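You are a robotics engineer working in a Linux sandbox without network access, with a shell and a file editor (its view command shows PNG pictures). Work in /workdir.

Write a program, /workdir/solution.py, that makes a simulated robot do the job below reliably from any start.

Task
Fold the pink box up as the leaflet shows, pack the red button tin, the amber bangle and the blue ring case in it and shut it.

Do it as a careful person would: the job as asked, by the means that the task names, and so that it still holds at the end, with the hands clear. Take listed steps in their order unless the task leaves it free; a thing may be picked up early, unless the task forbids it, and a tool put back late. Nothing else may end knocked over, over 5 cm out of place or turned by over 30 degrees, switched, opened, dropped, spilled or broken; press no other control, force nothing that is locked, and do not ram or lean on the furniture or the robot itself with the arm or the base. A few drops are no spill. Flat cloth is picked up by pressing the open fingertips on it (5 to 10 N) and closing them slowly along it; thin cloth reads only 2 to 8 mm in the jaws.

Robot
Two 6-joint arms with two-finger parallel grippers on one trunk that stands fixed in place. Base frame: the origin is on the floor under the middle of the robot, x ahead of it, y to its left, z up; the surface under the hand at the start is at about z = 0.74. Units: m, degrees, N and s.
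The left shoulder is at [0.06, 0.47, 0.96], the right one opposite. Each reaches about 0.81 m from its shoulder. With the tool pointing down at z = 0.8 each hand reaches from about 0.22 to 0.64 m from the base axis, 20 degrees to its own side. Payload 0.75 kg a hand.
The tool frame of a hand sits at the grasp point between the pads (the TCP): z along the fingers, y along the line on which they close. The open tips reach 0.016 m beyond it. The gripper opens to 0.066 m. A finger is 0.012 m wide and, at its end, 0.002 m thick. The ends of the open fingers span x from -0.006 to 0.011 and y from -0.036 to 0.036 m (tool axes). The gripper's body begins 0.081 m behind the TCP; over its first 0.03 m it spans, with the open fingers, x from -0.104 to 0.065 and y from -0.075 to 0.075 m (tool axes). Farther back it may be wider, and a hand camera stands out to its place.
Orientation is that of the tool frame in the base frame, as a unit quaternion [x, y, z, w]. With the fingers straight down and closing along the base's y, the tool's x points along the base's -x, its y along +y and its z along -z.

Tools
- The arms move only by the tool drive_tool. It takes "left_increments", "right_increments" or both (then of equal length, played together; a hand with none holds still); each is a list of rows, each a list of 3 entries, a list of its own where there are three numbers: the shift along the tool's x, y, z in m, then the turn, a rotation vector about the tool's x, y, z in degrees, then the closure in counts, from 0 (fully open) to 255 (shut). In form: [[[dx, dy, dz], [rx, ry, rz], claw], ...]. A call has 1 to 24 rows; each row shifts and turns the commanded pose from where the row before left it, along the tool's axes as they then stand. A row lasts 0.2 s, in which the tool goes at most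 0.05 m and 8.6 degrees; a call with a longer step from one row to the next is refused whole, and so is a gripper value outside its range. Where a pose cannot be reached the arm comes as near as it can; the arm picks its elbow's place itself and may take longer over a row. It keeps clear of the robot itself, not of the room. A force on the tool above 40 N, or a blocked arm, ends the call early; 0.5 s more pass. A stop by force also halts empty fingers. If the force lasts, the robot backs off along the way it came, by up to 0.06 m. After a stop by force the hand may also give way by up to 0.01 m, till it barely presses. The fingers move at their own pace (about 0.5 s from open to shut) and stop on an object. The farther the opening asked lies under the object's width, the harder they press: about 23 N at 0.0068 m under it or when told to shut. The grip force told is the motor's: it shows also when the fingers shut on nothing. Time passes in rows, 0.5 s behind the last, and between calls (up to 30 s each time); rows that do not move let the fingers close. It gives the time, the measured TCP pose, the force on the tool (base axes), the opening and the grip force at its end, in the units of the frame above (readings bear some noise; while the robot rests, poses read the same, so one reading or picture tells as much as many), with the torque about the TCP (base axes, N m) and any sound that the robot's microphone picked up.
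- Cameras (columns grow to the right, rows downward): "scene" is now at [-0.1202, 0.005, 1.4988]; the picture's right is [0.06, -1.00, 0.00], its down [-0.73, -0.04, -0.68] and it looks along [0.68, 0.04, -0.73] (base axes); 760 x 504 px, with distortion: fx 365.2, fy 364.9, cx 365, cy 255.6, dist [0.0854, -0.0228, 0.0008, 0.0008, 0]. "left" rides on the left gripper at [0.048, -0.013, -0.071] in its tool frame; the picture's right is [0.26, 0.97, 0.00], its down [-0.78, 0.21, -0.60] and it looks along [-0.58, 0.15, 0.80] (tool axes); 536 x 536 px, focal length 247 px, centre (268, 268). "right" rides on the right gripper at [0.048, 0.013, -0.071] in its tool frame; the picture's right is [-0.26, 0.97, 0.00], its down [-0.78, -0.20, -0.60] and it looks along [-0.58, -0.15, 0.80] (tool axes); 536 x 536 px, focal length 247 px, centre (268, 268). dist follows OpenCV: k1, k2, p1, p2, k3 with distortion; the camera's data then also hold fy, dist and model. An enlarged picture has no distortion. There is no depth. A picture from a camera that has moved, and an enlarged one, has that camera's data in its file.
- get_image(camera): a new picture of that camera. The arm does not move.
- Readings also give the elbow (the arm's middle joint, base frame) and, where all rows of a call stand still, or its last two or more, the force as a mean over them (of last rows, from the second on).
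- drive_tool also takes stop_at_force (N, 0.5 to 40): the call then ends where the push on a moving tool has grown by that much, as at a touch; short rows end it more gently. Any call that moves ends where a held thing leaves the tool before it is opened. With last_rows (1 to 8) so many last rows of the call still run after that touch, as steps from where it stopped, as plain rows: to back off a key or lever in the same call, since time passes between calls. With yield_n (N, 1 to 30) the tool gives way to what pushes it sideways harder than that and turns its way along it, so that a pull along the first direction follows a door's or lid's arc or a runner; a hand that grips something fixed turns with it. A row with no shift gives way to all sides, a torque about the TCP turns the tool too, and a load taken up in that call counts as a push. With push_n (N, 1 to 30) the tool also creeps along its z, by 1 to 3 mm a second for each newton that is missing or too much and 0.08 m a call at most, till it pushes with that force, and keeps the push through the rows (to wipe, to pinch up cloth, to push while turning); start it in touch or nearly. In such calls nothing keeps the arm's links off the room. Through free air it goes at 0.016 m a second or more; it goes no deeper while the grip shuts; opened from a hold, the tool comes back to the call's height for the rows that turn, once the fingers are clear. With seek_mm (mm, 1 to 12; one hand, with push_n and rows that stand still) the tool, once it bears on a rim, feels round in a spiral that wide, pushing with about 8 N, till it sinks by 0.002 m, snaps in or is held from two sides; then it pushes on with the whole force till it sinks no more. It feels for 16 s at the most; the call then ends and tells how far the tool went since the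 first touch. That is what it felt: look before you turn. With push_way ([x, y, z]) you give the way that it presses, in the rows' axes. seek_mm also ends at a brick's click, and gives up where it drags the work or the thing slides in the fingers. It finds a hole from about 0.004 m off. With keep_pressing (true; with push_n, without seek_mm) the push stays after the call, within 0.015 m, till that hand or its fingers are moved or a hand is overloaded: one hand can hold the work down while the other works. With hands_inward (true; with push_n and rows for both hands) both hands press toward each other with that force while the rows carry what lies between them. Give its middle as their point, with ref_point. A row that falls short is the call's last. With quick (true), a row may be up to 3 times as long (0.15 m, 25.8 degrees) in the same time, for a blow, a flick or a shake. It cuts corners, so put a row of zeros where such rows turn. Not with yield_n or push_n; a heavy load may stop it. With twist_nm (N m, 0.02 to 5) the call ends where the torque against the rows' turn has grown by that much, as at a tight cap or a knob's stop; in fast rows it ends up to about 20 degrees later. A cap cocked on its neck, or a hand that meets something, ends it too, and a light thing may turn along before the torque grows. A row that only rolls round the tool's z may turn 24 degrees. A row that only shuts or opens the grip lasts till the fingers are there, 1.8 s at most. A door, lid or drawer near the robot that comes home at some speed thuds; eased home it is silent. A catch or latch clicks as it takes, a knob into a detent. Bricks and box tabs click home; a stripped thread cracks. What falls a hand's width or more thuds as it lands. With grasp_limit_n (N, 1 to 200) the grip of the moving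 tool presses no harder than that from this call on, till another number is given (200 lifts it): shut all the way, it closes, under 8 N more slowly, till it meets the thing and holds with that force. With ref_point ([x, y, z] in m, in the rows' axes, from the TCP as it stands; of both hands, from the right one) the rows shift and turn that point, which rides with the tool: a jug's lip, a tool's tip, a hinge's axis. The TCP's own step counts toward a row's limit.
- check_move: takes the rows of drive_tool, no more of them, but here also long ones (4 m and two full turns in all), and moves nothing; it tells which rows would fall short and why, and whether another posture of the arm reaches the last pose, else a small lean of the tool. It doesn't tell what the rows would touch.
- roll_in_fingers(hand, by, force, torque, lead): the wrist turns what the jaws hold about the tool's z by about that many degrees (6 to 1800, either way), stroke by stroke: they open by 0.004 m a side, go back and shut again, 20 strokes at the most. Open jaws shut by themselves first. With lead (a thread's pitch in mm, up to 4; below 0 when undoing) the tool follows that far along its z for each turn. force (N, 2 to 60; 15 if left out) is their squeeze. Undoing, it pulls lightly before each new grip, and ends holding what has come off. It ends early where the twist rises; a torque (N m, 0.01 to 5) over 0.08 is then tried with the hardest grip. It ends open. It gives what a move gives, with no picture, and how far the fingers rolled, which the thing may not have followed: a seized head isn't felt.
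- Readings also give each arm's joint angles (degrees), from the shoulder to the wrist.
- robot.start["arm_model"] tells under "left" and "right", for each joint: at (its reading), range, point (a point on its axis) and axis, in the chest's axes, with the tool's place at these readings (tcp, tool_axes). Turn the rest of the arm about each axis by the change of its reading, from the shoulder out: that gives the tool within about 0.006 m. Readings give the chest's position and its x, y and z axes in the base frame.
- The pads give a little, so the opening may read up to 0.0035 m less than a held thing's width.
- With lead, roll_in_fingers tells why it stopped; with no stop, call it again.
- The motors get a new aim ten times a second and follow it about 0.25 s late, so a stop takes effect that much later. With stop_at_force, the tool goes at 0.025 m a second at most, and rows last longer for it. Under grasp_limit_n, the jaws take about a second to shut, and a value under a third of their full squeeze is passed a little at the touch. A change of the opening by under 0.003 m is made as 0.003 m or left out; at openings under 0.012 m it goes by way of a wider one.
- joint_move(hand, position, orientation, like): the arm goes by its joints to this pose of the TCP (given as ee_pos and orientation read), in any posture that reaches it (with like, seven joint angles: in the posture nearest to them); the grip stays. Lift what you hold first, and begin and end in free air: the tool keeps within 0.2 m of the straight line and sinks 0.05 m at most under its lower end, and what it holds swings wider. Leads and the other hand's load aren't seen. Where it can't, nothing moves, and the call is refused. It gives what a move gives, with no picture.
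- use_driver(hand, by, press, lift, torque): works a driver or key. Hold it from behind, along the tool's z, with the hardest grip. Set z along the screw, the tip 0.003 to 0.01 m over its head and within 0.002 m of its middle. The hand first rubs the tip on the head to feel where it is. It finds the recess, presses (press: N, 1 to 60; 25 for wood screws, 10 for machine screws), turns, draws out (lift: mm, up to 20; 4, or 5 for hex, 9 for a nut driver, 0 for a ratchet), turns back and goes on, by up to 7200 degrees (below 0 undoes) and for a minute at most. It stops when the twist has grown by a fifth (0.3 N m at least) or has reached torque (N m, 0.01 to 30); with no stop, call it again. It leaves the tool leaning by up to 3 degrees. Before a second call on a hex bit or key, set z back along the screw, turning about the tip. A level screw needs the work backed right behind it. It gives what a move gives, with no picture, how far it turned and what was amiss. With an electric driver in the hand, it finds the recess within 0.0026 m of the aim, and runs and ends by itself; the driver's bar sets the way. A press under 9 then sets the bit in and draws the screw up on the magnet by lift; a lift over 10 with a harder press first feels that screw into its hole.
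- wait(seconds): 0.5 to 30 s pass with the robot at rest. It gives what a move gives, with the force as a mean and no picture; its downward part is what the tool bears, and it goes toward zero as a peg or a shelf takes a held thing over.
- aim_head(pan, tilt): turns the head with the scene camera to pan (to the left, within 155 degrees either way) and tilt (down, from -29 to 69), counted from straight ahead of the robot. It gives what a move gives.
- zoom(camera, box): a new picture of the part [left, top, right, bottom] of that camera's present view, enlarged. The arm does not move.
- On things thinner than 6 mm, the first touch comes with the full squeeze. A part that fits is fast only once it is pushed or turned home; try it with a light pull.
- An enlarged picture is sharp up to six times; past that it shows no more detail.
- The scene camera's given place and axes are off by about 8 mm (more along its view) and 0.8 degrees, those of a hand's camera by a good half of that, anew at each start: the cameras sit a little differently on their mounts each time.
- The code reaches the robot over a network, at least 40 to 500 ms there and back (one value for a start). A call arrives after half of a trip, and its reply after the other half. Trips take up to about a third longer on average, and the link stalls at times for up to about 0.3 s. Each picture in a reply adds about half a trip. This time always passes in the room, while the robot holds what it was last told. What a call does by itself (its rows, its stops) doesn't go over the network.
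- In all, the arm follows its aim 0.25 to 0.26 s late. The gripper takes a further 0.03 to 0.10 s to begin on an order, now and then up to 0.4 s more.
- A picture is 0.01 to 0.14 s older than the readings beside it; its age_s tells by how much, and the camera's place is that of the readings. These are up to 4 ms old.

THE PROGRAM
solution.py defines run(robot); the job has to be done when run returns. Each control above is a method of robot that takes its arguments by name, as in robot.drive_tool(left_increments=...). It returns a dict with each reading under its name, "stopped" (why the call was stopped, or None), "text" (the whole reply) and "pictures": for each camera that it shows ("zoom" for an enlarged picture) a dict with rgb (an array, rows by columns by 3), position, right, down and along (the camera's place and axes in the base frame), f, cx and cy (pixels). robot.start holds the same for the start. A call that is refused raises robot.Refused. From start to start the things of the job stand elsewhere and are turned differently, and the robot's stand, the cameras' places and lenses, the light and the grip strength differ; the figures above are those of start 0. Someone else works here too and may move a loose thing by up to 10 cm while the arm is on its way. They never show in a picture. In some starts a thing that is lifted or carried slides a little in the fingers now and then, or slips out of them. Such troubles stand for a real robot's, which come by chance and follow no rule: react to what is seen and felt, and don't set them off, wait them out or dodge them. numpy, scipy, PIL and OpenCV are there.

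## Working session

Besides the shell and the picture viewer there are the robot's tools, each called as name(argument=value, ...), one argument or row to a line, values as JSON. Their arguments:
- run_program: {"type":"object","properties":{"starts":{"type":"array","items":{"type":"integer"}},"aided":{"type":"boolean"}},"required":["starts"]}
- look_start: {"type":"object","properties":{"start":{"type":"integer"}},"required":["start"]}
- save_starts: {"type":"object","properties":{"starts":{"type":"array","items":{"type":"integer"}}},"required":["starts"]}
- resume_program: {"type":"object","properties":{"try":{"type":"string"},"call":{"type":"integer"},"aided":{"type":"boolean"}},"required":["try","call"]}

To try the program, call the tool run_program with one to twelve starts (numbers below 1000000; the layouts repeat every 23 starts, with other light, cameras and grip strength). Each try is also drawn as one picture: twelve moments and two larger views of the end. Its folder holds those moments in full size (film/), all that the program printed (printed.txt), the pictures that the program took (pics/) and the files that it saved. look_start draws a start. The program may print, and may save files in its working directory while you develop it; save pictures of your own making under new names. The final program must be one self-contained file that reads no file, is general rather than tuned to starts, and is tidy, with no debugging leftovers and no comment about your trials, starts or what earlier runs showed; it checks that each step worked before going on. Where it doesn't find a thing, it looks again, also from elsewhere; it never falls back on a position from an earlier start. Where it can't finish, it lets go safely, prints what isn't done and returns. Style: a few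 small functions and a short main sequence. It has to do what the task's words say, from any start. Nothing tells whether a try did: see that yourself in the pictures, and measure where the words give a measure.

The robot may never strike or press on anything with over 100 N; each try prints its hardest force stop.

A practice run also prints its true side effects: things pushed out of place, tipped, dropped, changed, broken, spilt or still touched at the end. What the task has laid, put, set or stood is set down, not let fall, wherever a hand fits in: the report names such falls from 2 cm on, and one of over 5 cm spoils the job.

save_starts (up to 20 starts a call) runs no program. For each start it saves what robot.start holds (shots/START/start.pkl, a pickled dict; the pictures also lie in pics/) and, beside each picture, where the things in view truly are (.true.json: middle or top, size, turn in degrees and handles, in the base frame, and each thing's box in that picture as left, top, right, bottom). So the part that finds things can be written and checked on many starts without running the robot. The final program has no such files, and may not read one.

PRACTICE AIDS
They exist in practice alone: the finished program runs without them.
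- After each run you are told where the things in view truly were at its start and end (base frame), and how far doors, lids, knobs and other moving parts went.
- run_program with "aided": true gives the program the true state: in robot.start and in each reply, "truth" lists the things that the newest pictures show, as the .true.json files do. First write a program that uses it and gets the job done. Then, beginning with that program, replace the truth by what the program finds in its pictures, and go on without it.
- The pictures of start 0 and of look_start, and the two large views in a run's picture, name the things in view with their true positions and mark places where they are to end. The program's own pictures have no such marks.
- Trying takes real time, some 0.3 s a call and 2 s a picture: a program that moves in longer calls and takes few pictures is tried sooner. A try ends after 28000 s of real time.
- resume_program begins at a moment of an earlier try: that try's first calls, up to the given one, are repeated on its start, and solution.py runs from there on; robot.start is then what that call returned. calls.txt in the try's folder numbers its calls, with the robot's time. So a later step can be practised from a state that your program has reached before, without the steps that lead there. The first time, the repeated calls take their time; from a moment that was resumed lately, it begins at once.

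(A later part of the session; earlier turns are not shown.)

```bash
cd /workdir && cat src/e_fold.py src/f_front.py
```

```text
# ---------------------------------------------------------------- sliding the box about


def leaning(hand, point, closing, least=0):
    """Tool axes in the base frame that lean away from the shoulder just enough to reach a point."""
    d = point - shoulder(hand)
    for lean in range(least, 42, 3):
        axes = aim(lean, np.degrees(np.arctan2(d[1], d[0])), closing)
        if joints_for(hand, (point - axes @ TIP, axes))[1] > 0.025:
            break
    return axes


def slide(g, goal, force=12):
    """Press a fingertip of each hand on the flat card and slide the box to (x, y, yaw)."""
    start = g.belief.place
    count = int(np.abs((goal - start) * [1, 1, 0.3]).max() / 0.008) + 2
    boxes = [standing(start + t * (goal - start)) for t in np.linspace(0, 1, count)]
    ways, tips = {}, {}
    for hand, along in zip(HANDS, (155, -155)):
        spot = min((mm(across, along, 2) for across in (0, -55, 55)),
                   key=lambda spot: max(abs(put(box, spot)[0] - 0.37) for box in boxes))
        points = [put(box, spot) for box in boxes]
        axes = leaning(hand, max(points, key=lambda p: np.linalg.norm(p - shoulder(hand))), 90)
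        tips[hand] = lowest(axes, 0)
        ways[hand] = [(p - axes @ tips[hand], axes) for p in points]
        g.travel(hand, (ways[hand][0][0] + 0.008 * Z, axes), 0)
    g.drive({hand: g.plan(hand, way[:1], -force * Z, tips[hand]) for hand, way in ways.items()})
    plans = {}
    for hand, way in ways.items():
        g.say("pressed", hand, tips[hand])
        d, level = way[-1][0] - way[0][0], (put(g.tool(hand), tips[hand])[2] - TABLE - 0.002) * Z
        push = force * (0.3 * d / max(np.linalg.norm(d), 0.005) - Z)
        plans[hand] = g.plan(hand, [(p + level, R) for p, R in way], push, tips[hand])
    g.drive(plans, rest=2)
    for hand in HANDS:
        g.say("slid", hand, tips[hand])
    g.drive({hand: g.plan(hand, [g.tool(hand), (g.tool(hand)[0] + 0.03 * Z, g.tool(hand)[1])]) for hand in HANDS})
    g.belief.x[Belief.BOX] = goal


def take_edge(g, hand, pose, wide=0.034):
    """Come down astride the top edge of a standing panel and grip it."""
    g.travel(hand, (pose[0] - 0.035 * pose[1][:, 2], pose[1]), wide, height=0.09)
    g.settle(hand, [pose], within=0.002)
    g.grip(hand, 0, grasp_limit_n=15, rest=6)


def leave_edge(g, hand, wide=0.02):
    g.grip(hand, wide, grasp_limit_n=200, rest=2)
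    g.shift(hand, -0.04 * g.arms[hand].pose[1][:, 2])


def carry(g, wall, goal):
    """Grip a standing side wall with the right hand and slide the box to (x, y, yaw) by it."""
    top = put(panel_poses(g.belief.angles)[wall], mm(118 if wall == "far" else -118, 0, 0))
    start = g.belief.place
    boxes = [standing(start + t * (goal - start)) for t in np.linspace(0, 1, 5)]
    grips = [aim(lean, 90, closing) for lean in (0, 15, 30) for closing in (180, 0)]
    way = max(([comp(box, (top - axes @ TIP, axes)) for box in boxes] for axes in grips),
              key=lambda way: min(comfort("right", way), 10))
    take_edge(g, "right", way[0])
    g.settle("right", way[1:], within=0.002, step=0.012, turn=3)
    g.belief.x[Belief.BOX] = goal


def bring(g, x, y):
    """Bring the box to a place, square to the robot."""
    def there():
        off = g.belief.place - goal
        return np.hypot(off[0], off[1]) < 0.012 and abs(off[2]) < np.radians(4)

    def shove():
        walls = [wall for wall in ("near", "far") if g.belief.angles[wall] > 62]
        if walls:
            carry(g, walls[-1] if min(x, g.belief.place[0]) < 0.335 else walls[0], goal)
            leave_edge(g, "right", 0.034)
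        else:
            slide(g, goal)

    goal = np.array([x, y, 0.0])
    if not there():
        g.until(lambda: g.survey() and there(), shove, "the box does not slide", tries=6)


def hold(g, hand, spot, axes, force=12):
    """Press the card down with the shut fingers, and stay."""
    tip = lowest(axes, 0)
    g.travel(hand, g.at(spot + 0.008 * Z, axes, tip), 0)
    g.move(hand, [g.at(spot, axes, tip)], push=-force * Z, point=tip, step=0.003)
    g.say("hold", hand, tip)


def let_go(g, hand, rise=0.07):
    g.move(hand, [g.tool(hand)], rest=0)
    g.shift(hand, rise * Z)


# ---------------------------------------------------------------- folding a flat panel up


class Pinch:
    """One hand astride a crease: one finger presses beside it, the other takes the panel up by its edge."""

    def __init__(self, g, hand, name, along, width, side):
        self.g, self.hand, self.width, self.side = g, hand, width, side
        _, at, self.out, _ = PANELS[name]
        self.crease = at + along * abs(np.cross(Z, self.out))
        self.foot, self.opening, self.tilt, self.flat, self.height = self.crease, OPEN, 0, -2.2, 0.002
        self.extra = 0

    def pose(self, tilt, opening=OPEN, lift=0.0):
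        axes = rot(np.cross(self.out, Z), tilt) @ frame(-Z, self.side * self.out)
        lift += self.height + 0.0021 * max(np.sin(np.radians(tilt)), 0)
        return self.g.at(self.foot + lift * Z, axes, pad(-self.side, opening))

    def press(self, tilts, widths, force=None, turn=2, **options):
        """Go through these tilts and openings about the pressing finger; a slanting tip presses less, or it digs in."""
        g, hand = self.g, self.hand
        force = force or np.interp(tilts[-1], (15, 40), (21, 16))
        if g.move(hand, list(map(self.pose, tilts, widths)), push=-(force + self.extra) * Z,
                  point=pad(-self.side, widths[-1]), turn=turn, **options):
            self.extra = np.clip(self.extra + 0.8 * (force - g.force(hand)[2]), -8, 8)
        self.tilt, self.opening = tilts[-1], g.opening(hand)
        self.foot = g.where(hand, pad(-self.side, self.opening)) * [1, 1, 0]

    def meet_edge(self):
        """Learn the tilt at which one finger is on the card and the other on the table, and slide that up to the edge."""
        def feel(inward):
            pose = self.pose(self.flat - 4, wide, 0.004)
            g.move(hand, [(pose[0] + 0.001 * inward * ahead, pose[1])], push=-3 * Z + min(inward, 3) * ahead,
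                   point=outer, step=0.002, rest=2)
            g.say("felt", hand, outer)
            return g.where(hand, outer)

        g, hand, wide = self.g, self.hand, self.opening
        outer, ahead = pad(self.side, wide), g.belief.box()[1] @ -self.out
        table = feel(0)[2]
        self.press([2], [wide], 18)
        self.height = g.where(hand, pad(-self.side, wide))[2]
        self.flat = 2 + np.degrees((table - g.where(hand, outer)[2]) / wide)
        for inward in (0, 10, 14, 18, 22):
            if (feel(inward) - self.crease) @ self.out < self.width - 0.003:
                break
        self.foot = g.where(hand, pad(-self.side, wide)) * [1, 1, 0]

    def shut(self, tilt, least, ahead=0.0, squeeze=9, turn=2):
        """Close the jaws a step about the pressing finger; tells how far they went."""
        before, self.g.arms[self.hand].opening = self.opening, max(self.opening - 0.013, least)
        self.press([tilt], [max(before - ahead, least)], turn=turn, grasp_limit_n=squeeze, rest=2)
        self.g.say(f" b{tilt:.1f} x{self.extra:.0f}", self.hand, pad(self.side, self.opening))
        return before - self.opening

    def bite(self, gap):
        """Close on the edge of a flat panel, and set the outer finger hard on the table to take it as low as can be."""
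        self.shut(self.flat, gap, 0, 12)
        self.g.arms[self.hand].opening = self.opening - 0.004
        self.press([self.flat - 1.5], [self.opening], grasp_limit_n=9, rest=2)
        self.shut(self.flat, gap)

    def lift(self, gap):
        """Hold the edge by friction and tilt the hand, for as long as the edge stays on the finger."""
        for tilt in (self.tilt + 2, self.tilt + 6, 12, 21, 30, 38, 46):
            if self.shut(tilt, gap, 0, *((9, 2) if tilt < 15 else (7, 3))) > 0.0105:
                return
        self.g.call("wait", seconds=6)

    def wipe(self, gap, angle, goal):
        """Let the edge slide up the closing finger and bend the panel over with it; tells whether it would slide."""
        most = min(goal - 90, 46)
        tilts, across = np.linspace(self.tilt, most, 7), np.radians(np.linspace(max(angle, 57), 90, 7))
        last = gap * np.sin(np.radians(goal)) / np.sin(np.radians(goal - most))
        tilts, widths = [*tilts, most], [*(gap * np.cos(np.radians(tilts)) + self.width * np.cos(across) + 0.001), last]
        self.g.arms[self.hand].opening = self.opening
        for part in (slice(0, 1), slice(1, 3), slice(3, 5), slice(5, 7), slice(7, 8)):
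            self.press(tilts[part], widths[part], turn=3, openings=widths[part], grasp_limit_n=12, rest=3)
            self.g.say(f"wiped x{self.extra:.0f}", self.hand, pad(self.side, self.opening))
            if self.opening > widths[part][-1] + 0.006:
                break
        self.g.call("wait", seconds=8)
        return self.tilt > 5

    def release(self):
        """Open, and stand the hand up before it rises, so that the card does not cling to the pressing tip."""
        g, hand = self.g, self.hand
        g.say("held")
        self.extra = 0
        self.press([self.tilt], [self.opening], 8, rest=0)
        g.arms[hand].opening = min(self.opening + 0.004, OPEN)
        self.press([self.tilt], [OPEN], 8, openings=[OPEN], grasp_limit_n=200, rest=2)
        self.press([min(self.tilt, 20)], [OPEN], 8, turn=4)
        g.shift(hand, 0.065 * Z)

    def stroke(self, angle, goal):
        """Bend the panel on from the angle at which it rests, and let it go."""
        g, hand, flat = self.g, self.hand, angle < 5
        span = self.width * np.cos(np.radians(angle)) + (0 if flat else 0.004 + angle / 15000)
        gap = min(OPEN - span, 0.018 if flat else 0.024)
        self.foot, self.opening = self.crease - (gap - 0.005 * flat) * self.out, min(gap + span, OPEN)
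        g.travel(hand, self.pose(-2, self.opening, 0.065), self.opening)
        g.settle(hand, [self.pose(-6 if flat else -1.5, self.opening, 0.01)])
        if flat:
            self.meet_edge()
        self.press([self.flat + min(angle / 5, 3)], [self.opening], step=0.002)
        if flat:
            self.bite(gap)
        elif angle < 30:
            self.shut(self.tilt, gap, 0.004)
        if angle < 30 or not self.wipe(gap, angle, goal):
            self.lift(gap)
        self.release()


def fold_up(g, name, place, along, width, side, goal, least):
    """Bend a panel up to `goal`, stroke by stroke, until it rests at `least` degrees or more."""
    def stroke():
        bring(g, *place)
        Pinch(g, "right", name, along, width, side).stroke(max(g.belief.angles[name], 0), goal)

    g.until(lambda: g.survey({name: (0, 110)})[name] >= least, stroke, f"the {name} panel does not stay up", tries=9)


def fold_side_walls(g):
    fold_up(g, "far", (0.34, -0.15), -0.02, 0.052, -1, 154, 84)
    fold_up(g, "near", (0.39, -0.15), -0.02, 0.052, 1, 154, 84)


def fold_wings_and_flap(g):
    """The wings have to stand square to go in; the flap has to spring out, so that it holds the lid shut."""
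    fold_up(g, "near wing", (0.395, -0.01), -0.214, 0.0443, 1, 160, 83)
    fold_up(g, "far wing", (0.35, -0.01), -0.214, 0.0443, -1, 160, 83)
    fold_up(g, "flap", (0.35, -0.01), 0, 0.0443, -1, 108, 45)


# ---------------------------------------------------------------- ears


def fold_ear(g, wall, end, goal=150, radius=0.036):
    """Grip the ear by its top edge, turn it well past square about its crease and let it come back."""
    s, e = (1 if wall == "far" else -1), (1 if end == "front" else -1)
    name = f"{wall} {end} ear"

    def pose(angle, flip):
        way = rot(Z, s * e * angle) @ (e * Y)
        return g.at(mm(s * 86.3, e * 72.7, 36) + radius * way, frame(-Z, flip * np.cross(Z, way)))

    turns = np.linspace(g.belief.angles[name], goal, 12)
    flip = max((1, -1), key=lambda flip: comfort("right", [pose(angle, flip) for angle in turns]))
    first = pose(turns[0], flip)
    spot = put(panel_poses(g.belief.angles)[name], mm(s * 124, e * 72.7, 0) + e * radius * Y)
    take_edge(g, "right", g.at(spot * [1, 1, 0] + 0.036 * Z, g.belief.box()[1].T @ first[1]))
    g.say("gripped", "right")
    g.move("right", [pose(angle, flip) for angle in turns], rest=2)
    g.say("turned", "right")
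    g.call("wait", seconds=5)
    g.move("right", [pose(angle, flip) for angle in np.linspace(goal, 85, 5)], rest=0)
    leave_edge(g, "right")
    g.belief.expect(name, 85, 5)


def fold_ears(g, wall, x):
    """Fold both ears of a side wall while the left hand holds the blank down."""
    def open_ends(angles):
        return [end for end in ("back", "front") if angles[f"{wall} {end} ear"] < 72]

    def fold():
        bring(g, x, -0.15)
        hold(g, "left", mm(-58 * s, 167, 2), aim(30, -82 + 13 * s, 150))
        for end in open_ends(g.belief.angles):
            fold_ear(g, wall, end)
        let_go(g, "left")

    s = 1 if wall == "far" else -1
    folds = {f"{wall} back ear": (-24, 110), f"{wall} front ear": (-24, 110), wall: (70, 100)}
    g.until(lambda: not open_ends(g.survey(folds)), fold, f"the {wall} ears do not stay in")


def fold_all_ears(g):
    fold_ears(g, "near", 0.385)
    fold_ears(g, "far", 0.33)


# ---------------------------------------------------------------- the front wall


class Fork:
    """The left hand astride the front wall, closing along the box's length.

    A step is the place of one fingertip (y, z), the hand's lean out over the front and its opening, in mm and degrees.
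    """

    def __init__(self, g, across=0):
        self.g, self.across = g, across

    def pose(self, side, y, z, lean, opening):
        return self.g.at(mm(self.across, y, z), rot(X, -lean) @ frame(-Z, Y), pad(side, opening / 1000))

    def come(self, side, *steps):
        self.g.travel("left", self.pose(side, *steps[0]), steps[0][3] / 1000, height=0.13)
        self.g.settle("left", [self.pose(side, *step) for step in steps[1:]], within=0.0015)

    def go(self, side, *steps, press=0, rest=2, **options):
        self.g.move("left", [self.pose(side, *step) for step in steps], openings=[step[3] / 1000 for step in steps],
                    push=-press * Z, point=pad(side, steps[-1][3] / 1000), step=0.008, turn=3, rest=rest, **options)
        self.g.say("fork", "left", pad(side, self.g.opening("left")))

    def lift(self, *angles):
        """Carry the front's free edge on the outer finger, from one angle of the wall to another."""
        steps = []
        for angle in np.linspace(*angles, 9):
            lean = np.clip(88 - angle, 4, 40)
            a, b = np.radians([angle, lean + 5])
            steps.append((76 + 108 * np.cos(a) - 18 * np.sin(b), max(108 * np.sin(a) - 18 * np.cos(b), 2), lean, 40))
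        self.go(1, *steps)


def start_front(g):
    """Tip the box by its far wall to get a finger under the front, and bend that up far enough to stay off the table."""
    carry(g, "far", np.array([0.32, -0.115, 0]))
    held, fork = g.arms["right"].pose, Fork(g, 55)
    g.move("right", [(held[0] + 0.024 * Z, held[1])], step=0.006, rest=2)
    g.say("tipped", "right")
    fork.come(1, (215, 25, 40, 40), (200, 4, 40, 40))
    fork.go(1, (174, 3, 40, 40))
    g.move("right", [held], push=-7 * Z, step=0.006)
    fork.lift(6, 42)
    g.call("wait", seconds=5)
    fork.lift(42, 14)
    fork.go(1, (205, 14, 40, 40), (215, 60, 40, 40))
    g.move("right", [held], rest=0)
    leave_edge(g, "right", 0.034)


def crease_top(g):
    """Stand the front up, then press it flat with the inner finger while the outer one folds its top up."""
    fork = Fork(g)
    fork.come(1, (215, 40, 40, 40), (200, 6, 40, 40))
    fork.lift(10, 86)
    g.call("wait", seconds=5)
    fork.go(-1, (68, 80, 2, 44), (96, 55, 0, 44))
    fork.go(-1, (101, 32, 0, 42), (110, 20, 0, 40))
    fork.go(-1, (115, 10, 0, 36), (116, 2, 0, 34), press=8)
    fork.go(-1, (116, 2, 0, 20), press=12)
    fork.go(-1, (116, 2, -16, 13), press=12, grasp_limit_n=14)
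    g.call("wait", seconds=8)
    fork.go(-1, (116, 2, -4, 50), press=6, grasp_limit_n=200)
    fork.go(-1, (108, 25, 0, 56), (100, 60, 0, 66), (100, 100, 0, 66))


def roll_front(g):
    """The inner finger brings the front up by its bent top, then rolls the inner wall down while the outer one backs it."""
    fork = Fork(g)
    fork.come(-1, (180, 75, 46, 42), (152, 40, 46, 42))
    fork.go(-1, (140, 38, 46, 42), (126, 48, 46, 42), (112, 57, 46, 42), (95, 64, 46, 42))
    fork.go(-1, (76, 67, 46, 42))
    fork.go(-1, (60, 66, 46, 42))
    fork.go(1, (78, 34, 46, 42))
    fork.go(1, (77, 30, 40, 42), press=2)
    fork.go(1, (77, 28, 34, 42), press=4)
    fork.go(1, (77, 26, 28, 40), press=5, grasp_limit_n=20)
    fork.go(1, (77, 24, 22, 36), press=5)
    fork.go(1, (77, 22, 12, 26), press=4)
    fork.go(1, (77, 22, 2, 16), press=4)
    for _ in range(5):
        fork.go(1, (77, 17, 4, 0), rest=3, grasp_limit_n=200)
        if g.opening("left") < 0.0105:
            break
        g.call("wait", seconds=5)
        fork.go(1, (78, 17, 4, 24))
        fork.go(1, (77, 11, 4, 24))
        fork.go(1, (77, 11, 8, 0), rest=3)
    for lean, press in ((3, 6), (0, 12), (-2, 18), (-4, 24), (-4, 28), (-5, 32), (-6, 36)):
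        if g.clicks >= 2 or g.opening("left") > 0.018 or g.force("left")[2] > 33:
            break
        fork.go(1, (77, 19, lean, 0), press=press, rest=3, grasp_limit_n=200)
    g.move("left", [g.tool("left")])
    leave_edge(g, "left", 0.03)


def fold_front(g):
    """Fold the front wall up and roll its inner half over the ears until both tabs click."""
    def backed(action):
        hold(g, "right", mm(0, -46, 2), aim(35, 90, 90), 15)
        action(g)
        let_go(g, "right")

    def locked():
        if g.clicks >= 2:
            for name, angle in (("front", 89.5), ("top", 82), ("inner", 97.5), ("far", 90), ("near", 90)):
                g.belief.expect(name, angle, 0.5)
            return g.survey({ear: (80, 100) for ear in CREASES if ear.endswith("back ear")})
        g.survey(folds)

    folds = {"front": (0, 90), "top": (0, 90), "inner": (0, 90)}
    g.until(lambda: g.survey({"front": (0, 60)})["front"] > 7, lambda: start_front(g), "the front does not come up")
    g.mark("started")
    g.until(lambda: g.survey({"front": (0, 90), "top": (0, 90)})["top"] > 30, lambda: backed(crease_top),
            "the front's top does not bend")
    g.mark("creased")
    g.until(locked, lambda: backed(roll_front), "the front's tabs do not click home")
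```

```bash
cd /workdir && cat src/g_lid.py src/h_things.py src/i_main.py dev/debug.py; cat dev/mk.sh dev/sum.sh dev/brief.sh dev/part.sh dev/m.sh
```

```text
# ---------------------------------------------------------------- the lid


def on_lid(back, lid, out):
    """The point on the outside of the lid that lies `out` mm from its crease, at these fold angles."""
    return put(panel_poses({"back": back, "lid": lid})["lid"], mm(0, -128.3 - out, -1))


def on_flap(back, lid, flap, depth=-1):
    """The point of the flap that lies 30 mm from its crease."""
    return put(panel_poses({"back": back, "lid": lid, "flap": flap})["flap"], mm(0, -300.5, depth))


def raise_lid(g, top=58):
    """Lift the lid by its flap, so that it stays off the table."""
    def pose(back):
        taut = rot(X, -back) @ mm(0, -min(back / 3, 3), 0)
        return g.at(on_flap(back, 0, flap, 0) + taut, rot(X, 90 - flap - 0.9 * back) @ aim(0, 0, 90))

    flap, start = g.belief.angles["flap"], g.belief.angles["back"]
    take_edge(g, "right", pose(start))
    g.move("right", [pose(back) for back in np.linspace(start, top, 9)], step=0.015, rest=2)
    g.say("raised", "right")
    g.call("wait", seconds=5)
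    g.move("right", [pose(back) for back in np.linspace(top, 25, 4)], step=0.015, rest=0)
    leave_edge(g, "right")


def pusher(g, point, lean, opening=0):
    return g.at(point, aim(lean, 90, 90), pad(1, opening))


def straddle(g, lid, gap=0):
    """The open right hand with one fingertip on the lid and the other `gap` mm behind the back wall's top."""
    slope = np.radians(90 - lid)
    lean = 90 - lid + np.degrees(np.arcsin((13 * np.cos(slope) - gap * np.sin(slope)) / 66))
    return g.at(mm(0, -76.7 - gap, 41.6), aim(lean, 90, 90), pad(-1))


def push_lid(g, *poses, **options):
    g.move("right", poses, step=0.012, turn=3, rest=2, **options)
    g.say("lid", "right", pad(1, g.opening("right")))
    if np.linalg.norm(g.force("right")) > 16:
        raise Trouble("the lid jams")


def swing_lid(g):
    """Get under the lid and push it up and over until its wings are in the box."""
    g.travel("right", pusher(g, mm(0, -310, 14), 42), 0, height=0.2)
    push_lid(g, *(pusher(g, *step) for step in ((mm(0, -260, 14), 42), (mm(0, -225, 34), 47), (mm(0, -185, 75), 54),
                                                (on_lid(62, 0, 106), 55), (on_lid(76, 0, 96), 52))))
    push_lid(g, pusher(g, on_lid(84, 4, 70), 48, OPEN), pusher(g, on_lid(90, 10, 52), 47, OPEN), openings=[OPEN, OPEN])
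    for lid, out, lean in ((25, 54, 48), (38, 57, 46), (48, 58, 44)):
        push_lid(g, pusher(g, on_lid(90, lid, out), lean, OPEN))
    push_lid(g, straddle(g, 57, -1.5))
    g.belief.expect("back", 90, 1)
    g.belief.expect("lid", 56, 3)


def tuck_flap(g, flap=114):
    """The left fingertip bends the flap in and takes it behind the front wall while the lid comes down."""
    def tucker(lid, flap):
        return g.at(on_flap(90, lid, flap), aim(46, -90, 0))

    g.move("left", [g.tool("left")], rest=0)
    g.move("left", [g.at(mm(0, 110, 80), aim(46, -90, 0)), g.at(mm(0, 115, 135), aim(46, -90, 0))])
    g.measure({"lid": (40, 76), "flap": (30, 90)})
    lid = g.belief.angles["lid"]
    g.move("left", [tucker(lid - 1, angle) for angle in np.linspace(35, flap, 6)], step=0.008, rest=2)
    g.say("tucked", "left")
    lids = np.linspace(lid, 77, 7)[1:]
    g.drive({"left": g.plan("left", [tucker(angle, flap) for angle in lids]),
             "right": g.plan("right", [straddle(g, angle) for angle in lids])}, rest=2)
    g.say("both", "left")
    g.shift("left", mm(0, 50, 25))
    push_lid(g, straddle(g, 84))
    push_lid(g, straddle(g, 92))
    g.call("wait", seconds=8)
    g.say("shut")
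    g.shift("right", mm(0, -15, 30))
    g.shift("right", 0.13 * Z)
    for name, angle in (("back", 88), ("lid", 92), ("flap", 87)):
        g.belief.expect(name, angle, 1)


def shut_box(g):
    def close():
        bring(g, 0.36, -0.04)
        hold(g, "left", mm(0, 70.5, 54.5), aim(46, -90, 0), 16)
        if g.belief.angles["back"] < 20:
            raise_lid(g)
        swing_lid(g)
        tuck_flap(g)

    def shut():
        angles = g.survey({"lid": (0, 100), "back": (0, 92), "flap": (30, 95)})
        return angles["back"] + angles["lid"] > 174

    g.until(shut, close, "the lid does not stay shut")
# ---------------------------------------------------------------- moving the things

LEANS = (0, 13, -13, 26, -26, 39, -39)
ASIDE = [np.array([x, y]) for x in np.arange(0.3, 0.57, 0.02) for y in np.arange(0.19, 0.36, 0.02)]


def spot_thing(g, thing):
    """Where a thing stands, and points of the table that other things take up."""
    for hand in HANDS:
        g.park(hand)
    picture = g.close_up([[x, y, TABLE] for x in (0.22, 0.7) for y in (-0.13, 0.44)])
    camera = g.belief.camera("scene", picture)
    place = find_thing(picture, camera, thing)
    for x, y in ((0.3, 0.3), (0.3, 0.05), (0.45, 0.15), (0.45, 0.35)):
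        if place is None:
            g.travel("left", (np.array([x, y, TABLE + 0.2]), aim(0, 0, 90)), OPEN)
            place = see_thing(g, thing)
    if place is None:
        raise Trouble(f"the {thing.name} is not to be seen")
    hue, colour, light = picture.colours()
    taken = PLAN[sample(((colour > 0.3) & (light > 0.3) & (hue < 300)) * 1.0, picture.project(camera, PLAN + 0.01 * Z)) > 0.9]
    taken = taken[np.linalg.norm(taken[:, :2] - place[:2], axis=1) > 0.042]
    g.say(f"spotted {thing.name}", thing=thing, place=place)
    return place, cKDTree(np.vstack([taken, put(g.belief.box(), card_points(g.belief.angles))])[:, :2])


def see_thing(g, thing):
    picture = g.picture("left")
    return find_thing(picture, g.belief.camera("left", picture, g.joints("left")), thing)


def holding(thing, place, lean):
    """The pose of the tool that holds a thing which stands at (x, y, yaw)."""
    axes = rot(Y, lean) @ aim(0, 0, 90)
    return comp(standing(place), (thing.grip - axes @ TIP, axes))


def ease(thing, place, lean):
    """How easily the left arm holds a thing there and lifts it."""
    p, R = holding(thing, place, lean)
    return min(comfort("left", [(p, R), (p + 0.08 * Z, R)]), 8)


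def choose_grip(thing, place, taken):
    """The way round and the lean at which the arm is at ease and the fingers have room."""
    def merit(choice):
        fingers = put(holding(thing, *choice), np.vstack([finger(side, thing.wide, length) for side in (1, -1)
                                                          for length in (0.015, 0.03, 0.045)]))
        room = min(1000 * taken.query(fingers[:, :2])[0].min(), 12)
        return 5 * ease(thing, *choice) + 2 * room - abs(choice[1]) + np.cos(choice[0][2])

    turns = np.radians(np.arange(0, 360, 90 if thing.square else 30)) + place[2] * thing.square
    return max(((np.r_[place[:2], turn], lean) for turn in turns for lean in LEANS), key=merit)


def holds(g, thing):
    return abs(g.opening("left") - thing.width) < min(0.7 * thing.width, 0.008)


def pick(g, thing, place, lean):
    """Come over a thing, line up on it with the hand's camera and grip it."""
    for _ in range(4):
        p, R = holding(thing, place, lean)
        g.travel("left", (p - 0.055 * R[:, 2], R), thing.wide, height=0.1 if g.arms["left"].pose[0][2] > 0.86 else 0)
        seen = see_thing(g, thing)
        g.say(f"over {thing.name}", thing=thing, place=seen)
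        if seen is None or np.linalg.norm(seen[:2] - place[:2]) > 0.03:
            raise Trouble(f"the {thing.name} has moved")
        turn = (seen[2] - place[2] + np.pi / 4) % (np.pi / 2) - np.pi / 4
        off, place = np.linalg.norm(seen[:2] - place[:2]), np.r_[seen[:2], place[2] + turn * thing.square]
        if off < 0.006:
            break
    p, R = holding(thing, place, lean)
    g.settle("left", [(p - 0.03 * R[:, 2], R)], within=0.0015)
    g.move("left", [(p, R)], step=0.01, rest=2)
    g.grip("left", 0, grasp_limit_n=18, rest=7)
    g.say("picked", "left")
    if not holds(g, thing):
        raise Trouble(f"the {thing.name} is not in the fingers")


def set_down(g, thing, place, lean, height):
    """Carry the held thing low, at this height, and stand it at (x, y, yaw)."""
    p, R = holding(thing, place, lean)
    if not (g.travel("left", (p + height * Z, R), height=height) and holds(g, thing)
            and g.move("left", [(p + 0.002 * Z, R)], step=0.012, rest=2)):
        raise Trouble(f"the {thing.name} slipped out")
    g.say("set", "left")
    g.grip("left", min(thing.width + 0.014, OPEN), grasp_limit_n=200, rest=3)
    g.shift("left", -0.07 * R[:, 2])


def put_aside(g, thing, place, taken):
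    """Move a thing to a free spot left of the box, within easy reach."""
    def merit(goal):
        room = min(taken.query(goal[:2])[0], 0.075)
        reach = max(np.linalg.norm(goal[:2] - shoulder("left")[:2]) - 0.53, 0)
        return ease(thing, goal, lean) / 100 + room - reach - 0.05 * np.linalg.norm(goal[:2] - place[:2])

    place, lean = choose_grip(thing, place, taken)
    goal = max((np.r_[spot, place[2]] for spot in ASIDE), key=merit)
    pick(g, thing, place, lean)
    set_down(g, thing, goal, lean, 0.038)


def clear_table(g):
    """Take the things out of the way of the folding."""
    def aside():
        seen[:] = spot_thing(g, thing)
        return seen[0][1] > 0.165 or seen[0][0] > 0.57

    seen = []
    for thing in THINGS:
        g.until(aside, lambda: put_aside(g, thing, *seen), f"the {thing.name} stays in the way", tries=5)


def pack(g, thing):
    def inside():
        g.survey()
        seen[:] = spot_thing(g, thing)
        corners = put(comp(inv(g.belief.box()), standing(seen[0])), thing.corners)
        return (corners[:, :2] > mm(-78, -73)).all() and (corners[:, :2] < mm(78, 60)).all()

    def put_in():
        place, lean = choose_grip(thing, *seen)
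        if abs(lean) > 15:
            return put_aside(g, thing, *seen)
        pick(g, thing, place, lean)
        set_down(g, thing, np.r_[put(g.belief.box(), thing.slot)[:2], g.belief.place[2]], lean, 0.07)

    seen = []
    g.until(inside, put_in, f"the {thing.name} does not go in", tries=6)


def pack_things(g):
    bring(g, 0.35, 0.03)
    for thing in THINGS * 2:
        pack(g, thing)
# ---------------------------------------------------------------- the job


def learn_hands(g):
    """Look at the flat blank with each hand from several sides, to learn how far the arms are off their readings."""
    x, y, _ = g.belief.place
    for hand, s in (("right", -1), ("left", 1)):
        middle = np.array([np.clip(x, 0.35, 0.4), s * max(s * y, -0.05), TABLE])
        for point, axes in ((mm(-60, 60 * s, 110), aim(15, -90 * s, 90)), (mm(-50, 40 * s, 90), aim(35, -110 * s, 90 - 50 * s)),
                            (mm(20, 50 * s, 80), aim(25, -20 * s, 90 - 90 * s))):
            g.move(hand, [(middle + point - axes @ TIP, axes)], rest=3)
            g.say(f"looked {g.look(hand)}")
        g.park(hand)


def find_blank(g):
    for hand in HANDS:
        g.park(hand)
    g.call("aim_head", pan=0, tilt=54)
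    g.scene = g.picture("scene")
    g.search()
    g.survey()
    learn_hands(g)


def place_blank(g):
    g.survey()
    bring(g, 0.34, -0.15)
    learn_hands(g)
    g.belief.trust_scene()


STEPS = (("finding the blank", find_blank), ("making room", clear_table), ("placing the blank", place_blank),
         ("the side walls", fold_side_walls), ("the ears", fold_all_ears), ("the front wall", fold_front),
         ("the wings and the flap", fold_wings_and_flap), ("packing", pack_things), ("shutting the lid", shut_box))
import pickle, traceback, time
np.set_printoptions(precision=4, suppress=True, linewidth=170)
LOG = open('log.txt', 'w')
def log(*a): print(*a, file=LOG); LOG.flush()
NAMES={'front wall':'front','wall top':'top','inner wall':'inner','back wall':'back','lid':'lid','lid flap':'flap','left side':'far','right side':'near','left front ear':'far front ear','left back ear':'far back ear','right front ear':'near front ear','right back ear':'near back ear','left lid wing':'far wing','right lid wing':'near wing'}
def short(k): return k if ' ' not in k else k[0]+''.join(w[0] for w in k.split()[1:]).upper()
def overlay(pic,camera,ang):
    im=pic.data['rgb'][...,::-1].copy()
    for k,T in panel_poses(ang).items(): cv2.polylines(im,[np.round(np.clip(pic.project(camera,put(T,PANELS[k][3])),-4000,4000)*8).astype(np.int32)],True,(0,255,0),1,cv2.LINE_AA,3)
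    return im
class Dev(Rig):
    def __init__(s,robot):
        s.T={}; s.last={}; s.n=0; s.k=0
        if robot.start['time_s']>0:
            st=pickle.load(open('/workdir/dev/state.pkl','rb')); s.__dict__.update(st); s.belief=Belief(); s.belief.__dict__.update(st['belief']); s.scene=Picture(st['scene']); s.arms={h:Arm(None) for h in HANDS}; [s.arms[h].__dict__.update(st['arms'][h]) for h in HANDS]; s.robot=robot; s.readings.update(robot.start)
        else: super().__init__(robot)
        s.note(robot.start)
    def note(s,r):
        for t in r.get('truth',[]): s.T[t['name'].replace('pink box ','')]=t
    def call(s,c,**a):
        r=super().call(c,**a); s.n+=1; s.note(r)
        if r.get('stopped'): log('   STOP',s.n,r['stopped'][:110])
        for l in r['text'].split('\n'):
            if any(w in l for w in('sound','heard','click','thud','short','out of reach')): log('   TEXT',s.n,l[:150])
        return r
    def mark(s,name):
        st={k:v for k,v in s.__dict__.items() if k not in('robot','say')}; st['belief']=dict(s.belief.__dict__); st['arms']={h:dict(a.__dict__) for h,a in s.arms.items()}; st['scene']=s.scene.data; st['readings']={k:v for k,v in s.readings.items() if k!='pictures'}
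        pickle.dump(st,open(f'state_{s.n}.pkl','wb')); log('== mark',name,'call',s.n,'t',s.readings['time_s'])
    def true_angles(s): return {NAMES[k]:t['now'] for k,t in s.T.items() if k in NAMES}
    def measure(s,folds):
        s.folds=folds; s.before=dict(s.belief.__dict__,x=s.belief.x.copy(),P=s.belief.P.copy()); return super().measure(folds)
    def say(s,tag,h=None,F=TIP,picture=None,thing=None,place=None):
        b=s.T.get('pink box'); B=s.belief.box(); o=f'{s.n} {tag:7s}'
        if h:
            T=comp(inv(B),s.tool(h)); o+=f" {h[0]} {(put(T,F)*1000).round(1)} F{(B[1].T@s.force(h)).round(0)} op{s.opening(h)*1000:.0f}/{s.readings[h+'_gripper_force']:.0f}"
        if picture:
            o+=' '+' '.join(f"<{short(k)} {s.belief.angles[k]:.0f}/{s.true_angles().get(k,-99):.0f}>" for k in s.folds)+f" at{(s.belief.place*[1000,1000,57.3]).round().astype(int)}"
            cv2.imwrite(f'fit_{s.n}.jpg',overlay(picture,s.belief.view('scene',picture),s.belief.angles))
            pickle.dump((dict(picture.data,rgb=cv2.imencode('.png',picture.data['rgb'])[1]),s.before,s.folds,s.true_angles()),open(f'fit_{s.n}.pkl','wb'))
        if thing:
            t=s.T.get(thing.name); o+=' none' if place is None else f" {(place*[1000,1000,57.3,1000]).round().astype(int)}"+(f" err{((place[:2]-t['centre'][:2])*1000).round()} {(np.degrees(place[2])-t['yaw']+45)%90-45:.0f} tilt{t['tilt']}" if t else '')
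        o+=' '+' '.join(f'{short(k)}={v:.0f}' if abs(v)>9 else f'{short(k)}={v}' for k,v in s.true_angles().items() if abs(v)>2.5 and abs(v-s.last.get(k,0))>1.5); s.last=s.true_angles()
        if b: o+=f" box{((np.array(b['centre'])-B[0])*1000).round().astype(int)}{(b['yaw']-np.degrees(s.belief.x[38]))%360-180:.0f} {b['tilt'] or ''}"
        log(o)
    def snap(s,P=None,r=0.1):
        P=put(s.belief.box(),np.zeros(3) if P is None else P); return s.close_up([P-r*Y,P+r*Y])
def steps(g,a=0,b=9):
    for i in range(a,b):
        STEPS[i][1](g); g.mark(f'after {i} {STEPS[i][0]}')
def run(robot):
    g=Dev(robot)
    try: main(g)
    except Exception: log(traceback.format_exc()[-700:])
    g.mark('end')
#!/bin/bash
cat /workdir/src/[a-y]_*.py /workdir/dev/debug.py - > /workdir/solution.py
#!/bin/bash
# sum.sh n: marks, troubles and stops of the last n runs
cd /workdir; for d in $(ls -d runs/* | tail -${1:-1}); do echo "## $d: $(grep '== mark after' $d/log.txt | sed 's/== mark after \([0-9]\).* call \([0-9]*\).*/\1@\2/' | tr '\n' ' ')"; grep -e TROUBLE -e STOP -e thud -e 'Trouble:' -e Error $d/log.txt | grep -v 'left the tool' | sed 's/stopped in row//; s/the force on the tool passed its limit//; s/(the readings.*//; s/ box\[.*//' | cut -c1-110 | head -${2:-12}; done
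#!/bin/bash
# brief.sh [run]: the log without the fine steps
cd /workdir; d=${1:-$(ls -d runs/* | tail -1)}
grep -v -e felt -e ' b[-0-9]' -e wiped -e held -e 'measured.*[0-9]  at' -e slid -e pressed -e looked $d/log.txt | cut -c1-${2:-135}
#!/bin/bash
# part.sh from to [run]: the log between two calls
cd /workdir; d=${3:-$(ls -d runs/* | tail -1)}
awk -v a=$1 -v b=$2 '{n=($1=="STOP"||$1=="TEXT")?$2:$1} n+0>=a && n+0<=b' $d/log.txt | grep -v -e felt -e slid -e pressed | cut -c1-125
#!/bin/bash
# m.sh cols width [ids]: montage of the last run's pictures
cd /workdir; d=$(ls -d runs/* | tail -1); c=$1; w=$2; shift 2
if [ $# = 0 ]; then f=$(ls $d/pics/*.png | grep -v /000_); else f=$(for i in "$@"; do ls $d/pics/${i}_*.png; done); fi
python3 dev/mont.py $c $w $f
```

```bash
cd /workdir && ls runs | tail -8; dev/sum.sh 4 30; dev/part.sh 670 900 runs/087_start2 | cut -c1-150
```

```text
083_start0
084_start0
085_start0
086_start0
087_start1
087_start2
087_start3
087_start4
## runs/087_start1: 0@22 1@39 2@71 3@308 4@386 5@465 6@715 7@813 8@861 
189 TROUBLE the box is not to be seen as it should be 
195 TROUBLE the box is not to be seen as it should be 
201 TROUBLE the box is not to be seen as it should be 
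207 TROUBLE the box is not to be seen as it should be 
213 TROUBLE the box is not to be seen as it should be 
219 TROUBLE the box is not to be seen as it should be 
219 TROUBLE the box does not slide 
747 TROUBLE the red button tin is not in the fingers 
761 TROUBLE the red button tin slipped out 
## runs/087_start2: 0@22 1@25 2@57 3@320 4@387 5@470 6@679 7@737 
176 TROUBLE the box is not to be seen as it should be 
182 TROUBLE the box is not to be seen as it should be 
188 TROUBLE the box is not to be seen as it should be 
194 TROUBLE the box is not to be seen as it should be 
200 TROUBLE the box is not to be seen as it should be 
206 TROUBLE the box is not to be seen as it should be 
206 TROUBLE the box does not slide 
787 TROUBLE the box is not to be seen as it should be 
793 TROUBLE the box is not to be seen as it should be 
799 TROUBLE the box is not to be seen as it should be 
805 TROUBLE the box is not to be seen as it should be 
811 TROUBLE the box is not to be seen as it should be 
817 TROUBLE the box is not to be seen as it should be 
823 TROUBLE the box is not to be seen as it should be 
823 TROUBLE the box does not slide 
830 TROUBLE the box is not to be seen as it should be 
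836 TROUBLE the box is not to be seen as it should be 
842 TROUBLE the box is not to be seen as it should be 
848 TROUBLE the box is not to be seen as it should be 
854 TROUBLE the box is not to be seen as it should be 
860 TROUBLE the box is not to be seen as it should be 
866 TROUBLE the box is not to be seen as it should be 
866 TROUBLE the box does not slide 
<run_path>.Trouble: the lid does not stay shut
## runs/087_start3: 0@22 1@25 2@57 3@291 4@357 5@434 6@697 7@763 8@807 
145 TROUBLE the box is not to be seen as it should be 
151 TROUBLE the box is not to be seen as it should be 
157 TROUBLE the box is not to be seen as it should be 
163 TROUBLE the box is not to be seen as it should be 
169 TROUBLE the box is not to be seen as it should be 
175 TROUBLE the box is not to be seen as it should be 
175 TROUBLE the box does not slide 
## runs/087_start4: 0@22 1@37 2@61 3@309 4@375 5@452 6@679 7@771 8@816 
142 TROUBLE the box is not to be seen as it should be 
148 TROUBLE the box is not to be seen as it should be 
154 TROUBLE the box is not to be seen as it should be 
160 TROUBLE the box is not to be seen as it should be 
166 TROUBLE the box is not to be seen as it should be 
172 TROUBLE the box is not to be seen as it should be 
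172 TROUBLE the box does not slide 
711 TROUBLE the amber bangle is not in the fingers 
670  b12.0 x7 r [  -6.4 -307.2   11.5] F[ 1.  1. 22.] op51/8 flap=39 box[-6  1  1]1 
671  b21.0 x4 r [  -6.5 -303.6   18.1] F[ 1. -3. 23.] op49/7 flap=51 box[-6  1  1]-0 
672  b30.0 x-1 r [  -6.5 -298.1   24.1] F[-1. -4. 25.] op47/4 flap=62 box[-6  1  1]-0 
673  b38.0 x3 r [  -7.1 -287.6   23.8] F[ 0. -2. 11.] op36/1 flap=86 box[-6  1  1]-0 
673 held     box[-6  1  1]-0 
679 measured 450 0.96 0.000 <flap 46/45> at[349  -4   0] flap=45 box[-6  2  1]-0 
680 measured 415 0.96 0.000  at[349  -4   0]  box[-6  2  1]-0 
689 measured 459 0.97 0.000  at[351  29   0]  box[-6  2  1]1 
690 measured 410 0.96 0.000  at[351  29   0]  box[-6  2  1]1 
691 spotted amber bangle [574 203   4   0] err[ 6. -6.] 26 tilt0  box[-6  2  1]1 
693 over amber bangle [575 206  -1  -1] err[ 7. -3.] 21 tilt0  box[-6  2  1]1 
696 picked  l [223.9 204.5   3. ] F[ 0. -0.  4.] op4/17  box[-6  2  1]1 
698 set     l [-2.4 -5.7  7.1] F[ 1. -0.  0.] op4/17  box[-6  2  1]1 
702 measured 425 0.95 0.000  at[351  29   0]  box[-6  2  1]1 
703 spotted amber bangle [354  -4  56   0] err[11. -3.] -10 tilt0  box[-6  2  1]1 
704 measured 429 0.95 0.000  at[351  29   0]  box[-6  2  1]1 
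705 spotted red button tin [366 228  -8   0] err[ 9. -4.] 44 tilt0  box[-6  2  1]1 
707 over red button tin [365 230   1   0] err[ 8. -2.] -37 tilt0  box[-6  2  1]1 
710 picked  l [ 13.5 201.5   4.9] F[-1. -0.  1.] op50/17  box[-6  2  1]1 
712 set     l [-45.6  16.8   7.8] F[-0.  1.  6.] op50/16  box[-6  2  1]1 
716 measured 447 0.94 0.000  at[351  31   0]  box[-7  3  1]1 
717 spotted red button tin [313  47  23   0] err[14. -3.] -15 tilt0  box[-7  3  1]1 
718 measured 442 0.94 0.000  at[351  31   0]  box[-7  3  1]1 
719 spotted blue ring case [443 221   6  -1] err[ 8. -5.] -3 tilt0  box[-7  3  1]1 
721 over blue ring case [444 223  10  -2] err[ 9. -3.] 1 tilt0  box[-7  3  1]1 
724 picked  l [ 92.7 192.5   6.4] F[-1. -0.  4.] op44/16  box[-7  3  1]1 
726 set     l [40.9 19.   9.6] F[1. 0. 0.] op44/16  box[-7  3  1]1 
730 measured 447 0.91 0.000  at[351  33   1]  box[-7  3  1]0 
731 spotted blue ring case [397  52  -2  -1] err[13. -3.] -1 tilt0  box[-7  3  1]0 
732 measured 448 0.91 0.000  at[351  33   1]  box[-7  3  1]0 
733 spotted amber bangle [355   2   4   0] err[12. -1.] 28 tilt0  box[-7  3  1]0 
734 measured 449 0.91 0.000  at[351  33   1]  box[-7  3  1]0 
735 spotted red button tin [312  49  12   0] err[14. -2.] -27 tilt0  box[-7  3  1]0 
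736 measured 455 0.91 0.000  at[351  33   1]  box[-7  3  1]0 
737 spotted blue ring case [397  52  -2  -1] err[13. -3.] -1 tilt0  box[-7  3  1]0 
738 measured 460 0.91 0.000 <lid -0/0> <back 0/-0> <flap 46/45> at[351  33   1]  box[-7  3  1]0 
739 measured 450 0.91 0.000  at[351  33   1]  box[-7  3  1]0 
749 measured 460 0.91 0.000  at[360 -39   1]  box[-6  2  1]0 
751 hold    l [-0.2 71.9 54.7] F[-2.  3. 21.] op0/22  box[-6  2  1]0 
755 raised  r [   0.8 -175.1  197.6] F[-3. -2. -2.] op2/16 flap=38 lid=12 box[-7  1  2]0 1
762 lid     r [   1.9 -113.9  145.8] F[-2. -2. -0.] op0/22 flap=26 lid=20 box[-5  3  1]1 
763 lid     r [  2.5 -69.6 105.5] F[-3. -2.  2.] op66/0 nBE=89 back=84 fBE=89 box[-5  3  1]1 
764 lid     r [  4.2 -56.5 103.1] F[-3. -2.  2.] op66/0 back=90 lid=21 box[-5  3  1]1 
765 lid     r [  4.  -45.6  99.5] F[-3. -5.  2.] op66/0 lid=32 box[-5  3  1]1 
766 lid     r [  3.8 -36.4  95. ] F[-4. -4.  1.] op66/0 lid=42 box[-5  3  1]1 
767 lid     r [  3.9 -29.7  88.2] F[-2. -3.  2.] op66/0 lid=52 box[-5  3  1]1 
770 measured 243 0.86 0.000 <lid 52/51> <flap 29/27> at[361 -36   1]  box[-6  2  1]-0 
771 tucked  l [ 12.3  54.5 108.7] F[-1.  7. -2.] op0/22 flap=100 lid=44 box[2 5 1]-2 
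772 both    l [ 5.9 62.7 53.6] F[ 1.  2. -2.] op0/22 flap=113 lid=66 box[-2  8  1]-0 
774 lid     r [  2.3 -14.   64.4] F[-1. -3.  3.] op66/1 flap=52 lid=77 box[-4 12  1]2 
775 lid     r [  2.7 -12.3  56.8] F[-3. -6.  6.] op66/0 flap=44 lid=86 box[-4 12  1]2 
776 shut     box[-4 13  1]2 
781 measured 439 0.85 0.000 <lid 54/52> <back 49/51> <flap 58/48> at[363 -25   2] nBE=88 back=51 flap=48 lid=52 fBE=88 box[-7
782 measured 407 0.85 0.059  at[362 -25   2]  box[-6  2  1]-0 
784 measured 461 0.85 0.056  at[363 -25   2]  box[-7  2  1]-0 
786 measured 466 0.85 0.056  at[363 -25   2]  box[-7  2  1]-0 
787 TROUBLE the box is not to be seen as it should be  box[-4  1  1]-1 
788 measured 465 0.85 0.055  at[363 -25   2]  box[-7  2  1]-0 
790 measured 469 0.85 0.056  at[363 -25   2]  box[-7  2  1]-0 
792 measured 463 0.85 0.056  at[363 -25   2]  box[-7  2  1]-0 
793 TROUBLE the box is not to be seen as it should be  box[-4  1  1]-1 
794 measured 466 0.85 0.056  at[363 -25   2]  box[-7  2  1]-0 
796 measured 466 0.85 0.056  at[363 -25   2]  box[-7  2  1]-0 
798 measured 464 0.85 0.056  at[363 -25   2]  box[-7  2  1]-0 
799 TROUBLE the box is not to be seen as it should be  box[-4  1  1]-1 
800 measured 464 0.85 0.056  at[363 -25   2]  box[-7  2  1]-0 
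802 measured 466 0.85 0.057  at[363 -25   2]  box[-7  2  1]-0 
804 measured 466 0.85 0.056  at[363 -25   2]  box[-7  2  1]-0 
805 TROUBLE the box is not to be seen as it should be  box[-4  1  1]-1 
806 measured 478 0.85 0.056  at[363 -25   2]  box[-7  2  1]-0 
808 measured 484 0.85 0.056  at[363 -25   2]  box[-7  2  1]-0 
810 measured 480 0.85 0.057  at[363 -25   2]  box[-7  2  1]-0 
811 TROUBLE the box is not to be seen as it should be  box[-4  1  1]-1 
812 measured 476 0.85 0.057  at[363 -25   2]  box[-7  2  1]-0 
814 measured 482 0.85 0.056  at[363 -25   2]  box[-7  2  1]-0 
816 measured 475 0.85 0.057  at[363 -25   2]  box[-7  2  1]-0 
817 TROUBLE the box is not to be seen as it should be  box[-4  1  1]-1 
818 measured 475 0.85 0.057  at[363 -25   2]  box[-7  2  1]-0 
820 measured 475 0.85 0.057  at[363 -25   2]  box[-7  2  1]-0 
822 measured 478 0.85 0.057  at[363 -25   2]  box[-7  2  1]-0 
823 TROUBLE the box is not to be seen as it should be  box[-4  1  1]-1 
824 measured 462 0.85 0.000 <lid 53/52> <back 50/51> <flap 46/48> at[363 -25   2]  box[-7  2  1]-0 
825 measured 428 0.86 0.066  at[363 -25   2]  box[-7  2  1]-0 
827 measured 467 0.86 0.062  at[363 -25   3]  box[-7  2  1]-1 
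829 measured 466 0.86 0.062  at[363 -25   3]  box[-7  2  1]-1 
830 TROUBLE the box is not to be seen as it should be  box[-4  1  1]-1 
831 measured 481 0.86 0.062  at[363 -25   3]  box[-7  2  1]-1 
833 measured 475 0.85 0.056  at[362 -25   3]  box[-6  2  1]-1 
835 measured 467 0.85 0.054  at[362 -25   2]  box[-6  2  1]-0 
836 TROUBLE the box is not to be seen as it should be  box[-4  1  1]2 
837 measured 468 0.85 0.055  at[362 -25   2]  box[-6  2  1]-0 
839 measured 472 0.85 0.055  at[362 -25   2]  box[-6  2  1]-0 
841 measured 489 0.85 0.058  at[363 -25   3]  box[-7  2  1]-1 
842 TROUBLE the box is not to be seen as it should be  box[-4  1  1]2 
843 measured 446 0.85 0.055  at[362 -25   2]  box[-6  2  1]-0 
845 measured 474 0.85 0.054  at[363 -25   2]  box[-7  2  1]-0 
847 measured 474 0.85 0.054  at[363 -25   2]  box[-7  2  1]-0 
848 TROUBLE the box is not to be seen as it should be  box[-4  1  1]-1 
849 measured 487 0.85 0.058  at[363 -25   3]  box[-7  2  1]-1 
851 measured 471 0.85 0.054  at[363 -25   2]  box[-7  2  1]-0 
853 measured 474 0.85 0.054  at[363 -25   2]  box[-7  2  1]-0 
854 TROUBLE the box is not to be seen as it should be  box[-4  1  1]-1 
855 measured 491 0.85 0.058  at[363 -25   2]  box[-7  2  1]-0 
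857 measured 489 0.85 0.058  at[363 -25   2]  box[-7  2  1]-0 
859 measured 486 0.85 0.058  at[363 -25   2]  box[-7  2  1]-0 
860 TROUBLE the box is not to be seen as it should be  box[-4  1  1]-1 
861 measured 492 0.85 0.058  at[363 -25   2]  box[-7  2  1]-0 
863 measured 485 0.85 0.058  at[363 -25   2]  box[-7  2  1]-0 
865 measured 450 0.86 0.058  at[363 -25   2]  box[-7  2  1]-0 
866 TROUBLE the box is not to be seen as it should be  box[-4  1  1]-1 
867 measured 475 0.85 0.000 <lid 53/52> <back 50/51> <flap 46/48> at[363 -25   2]  box[-7  2  1]-0 
```

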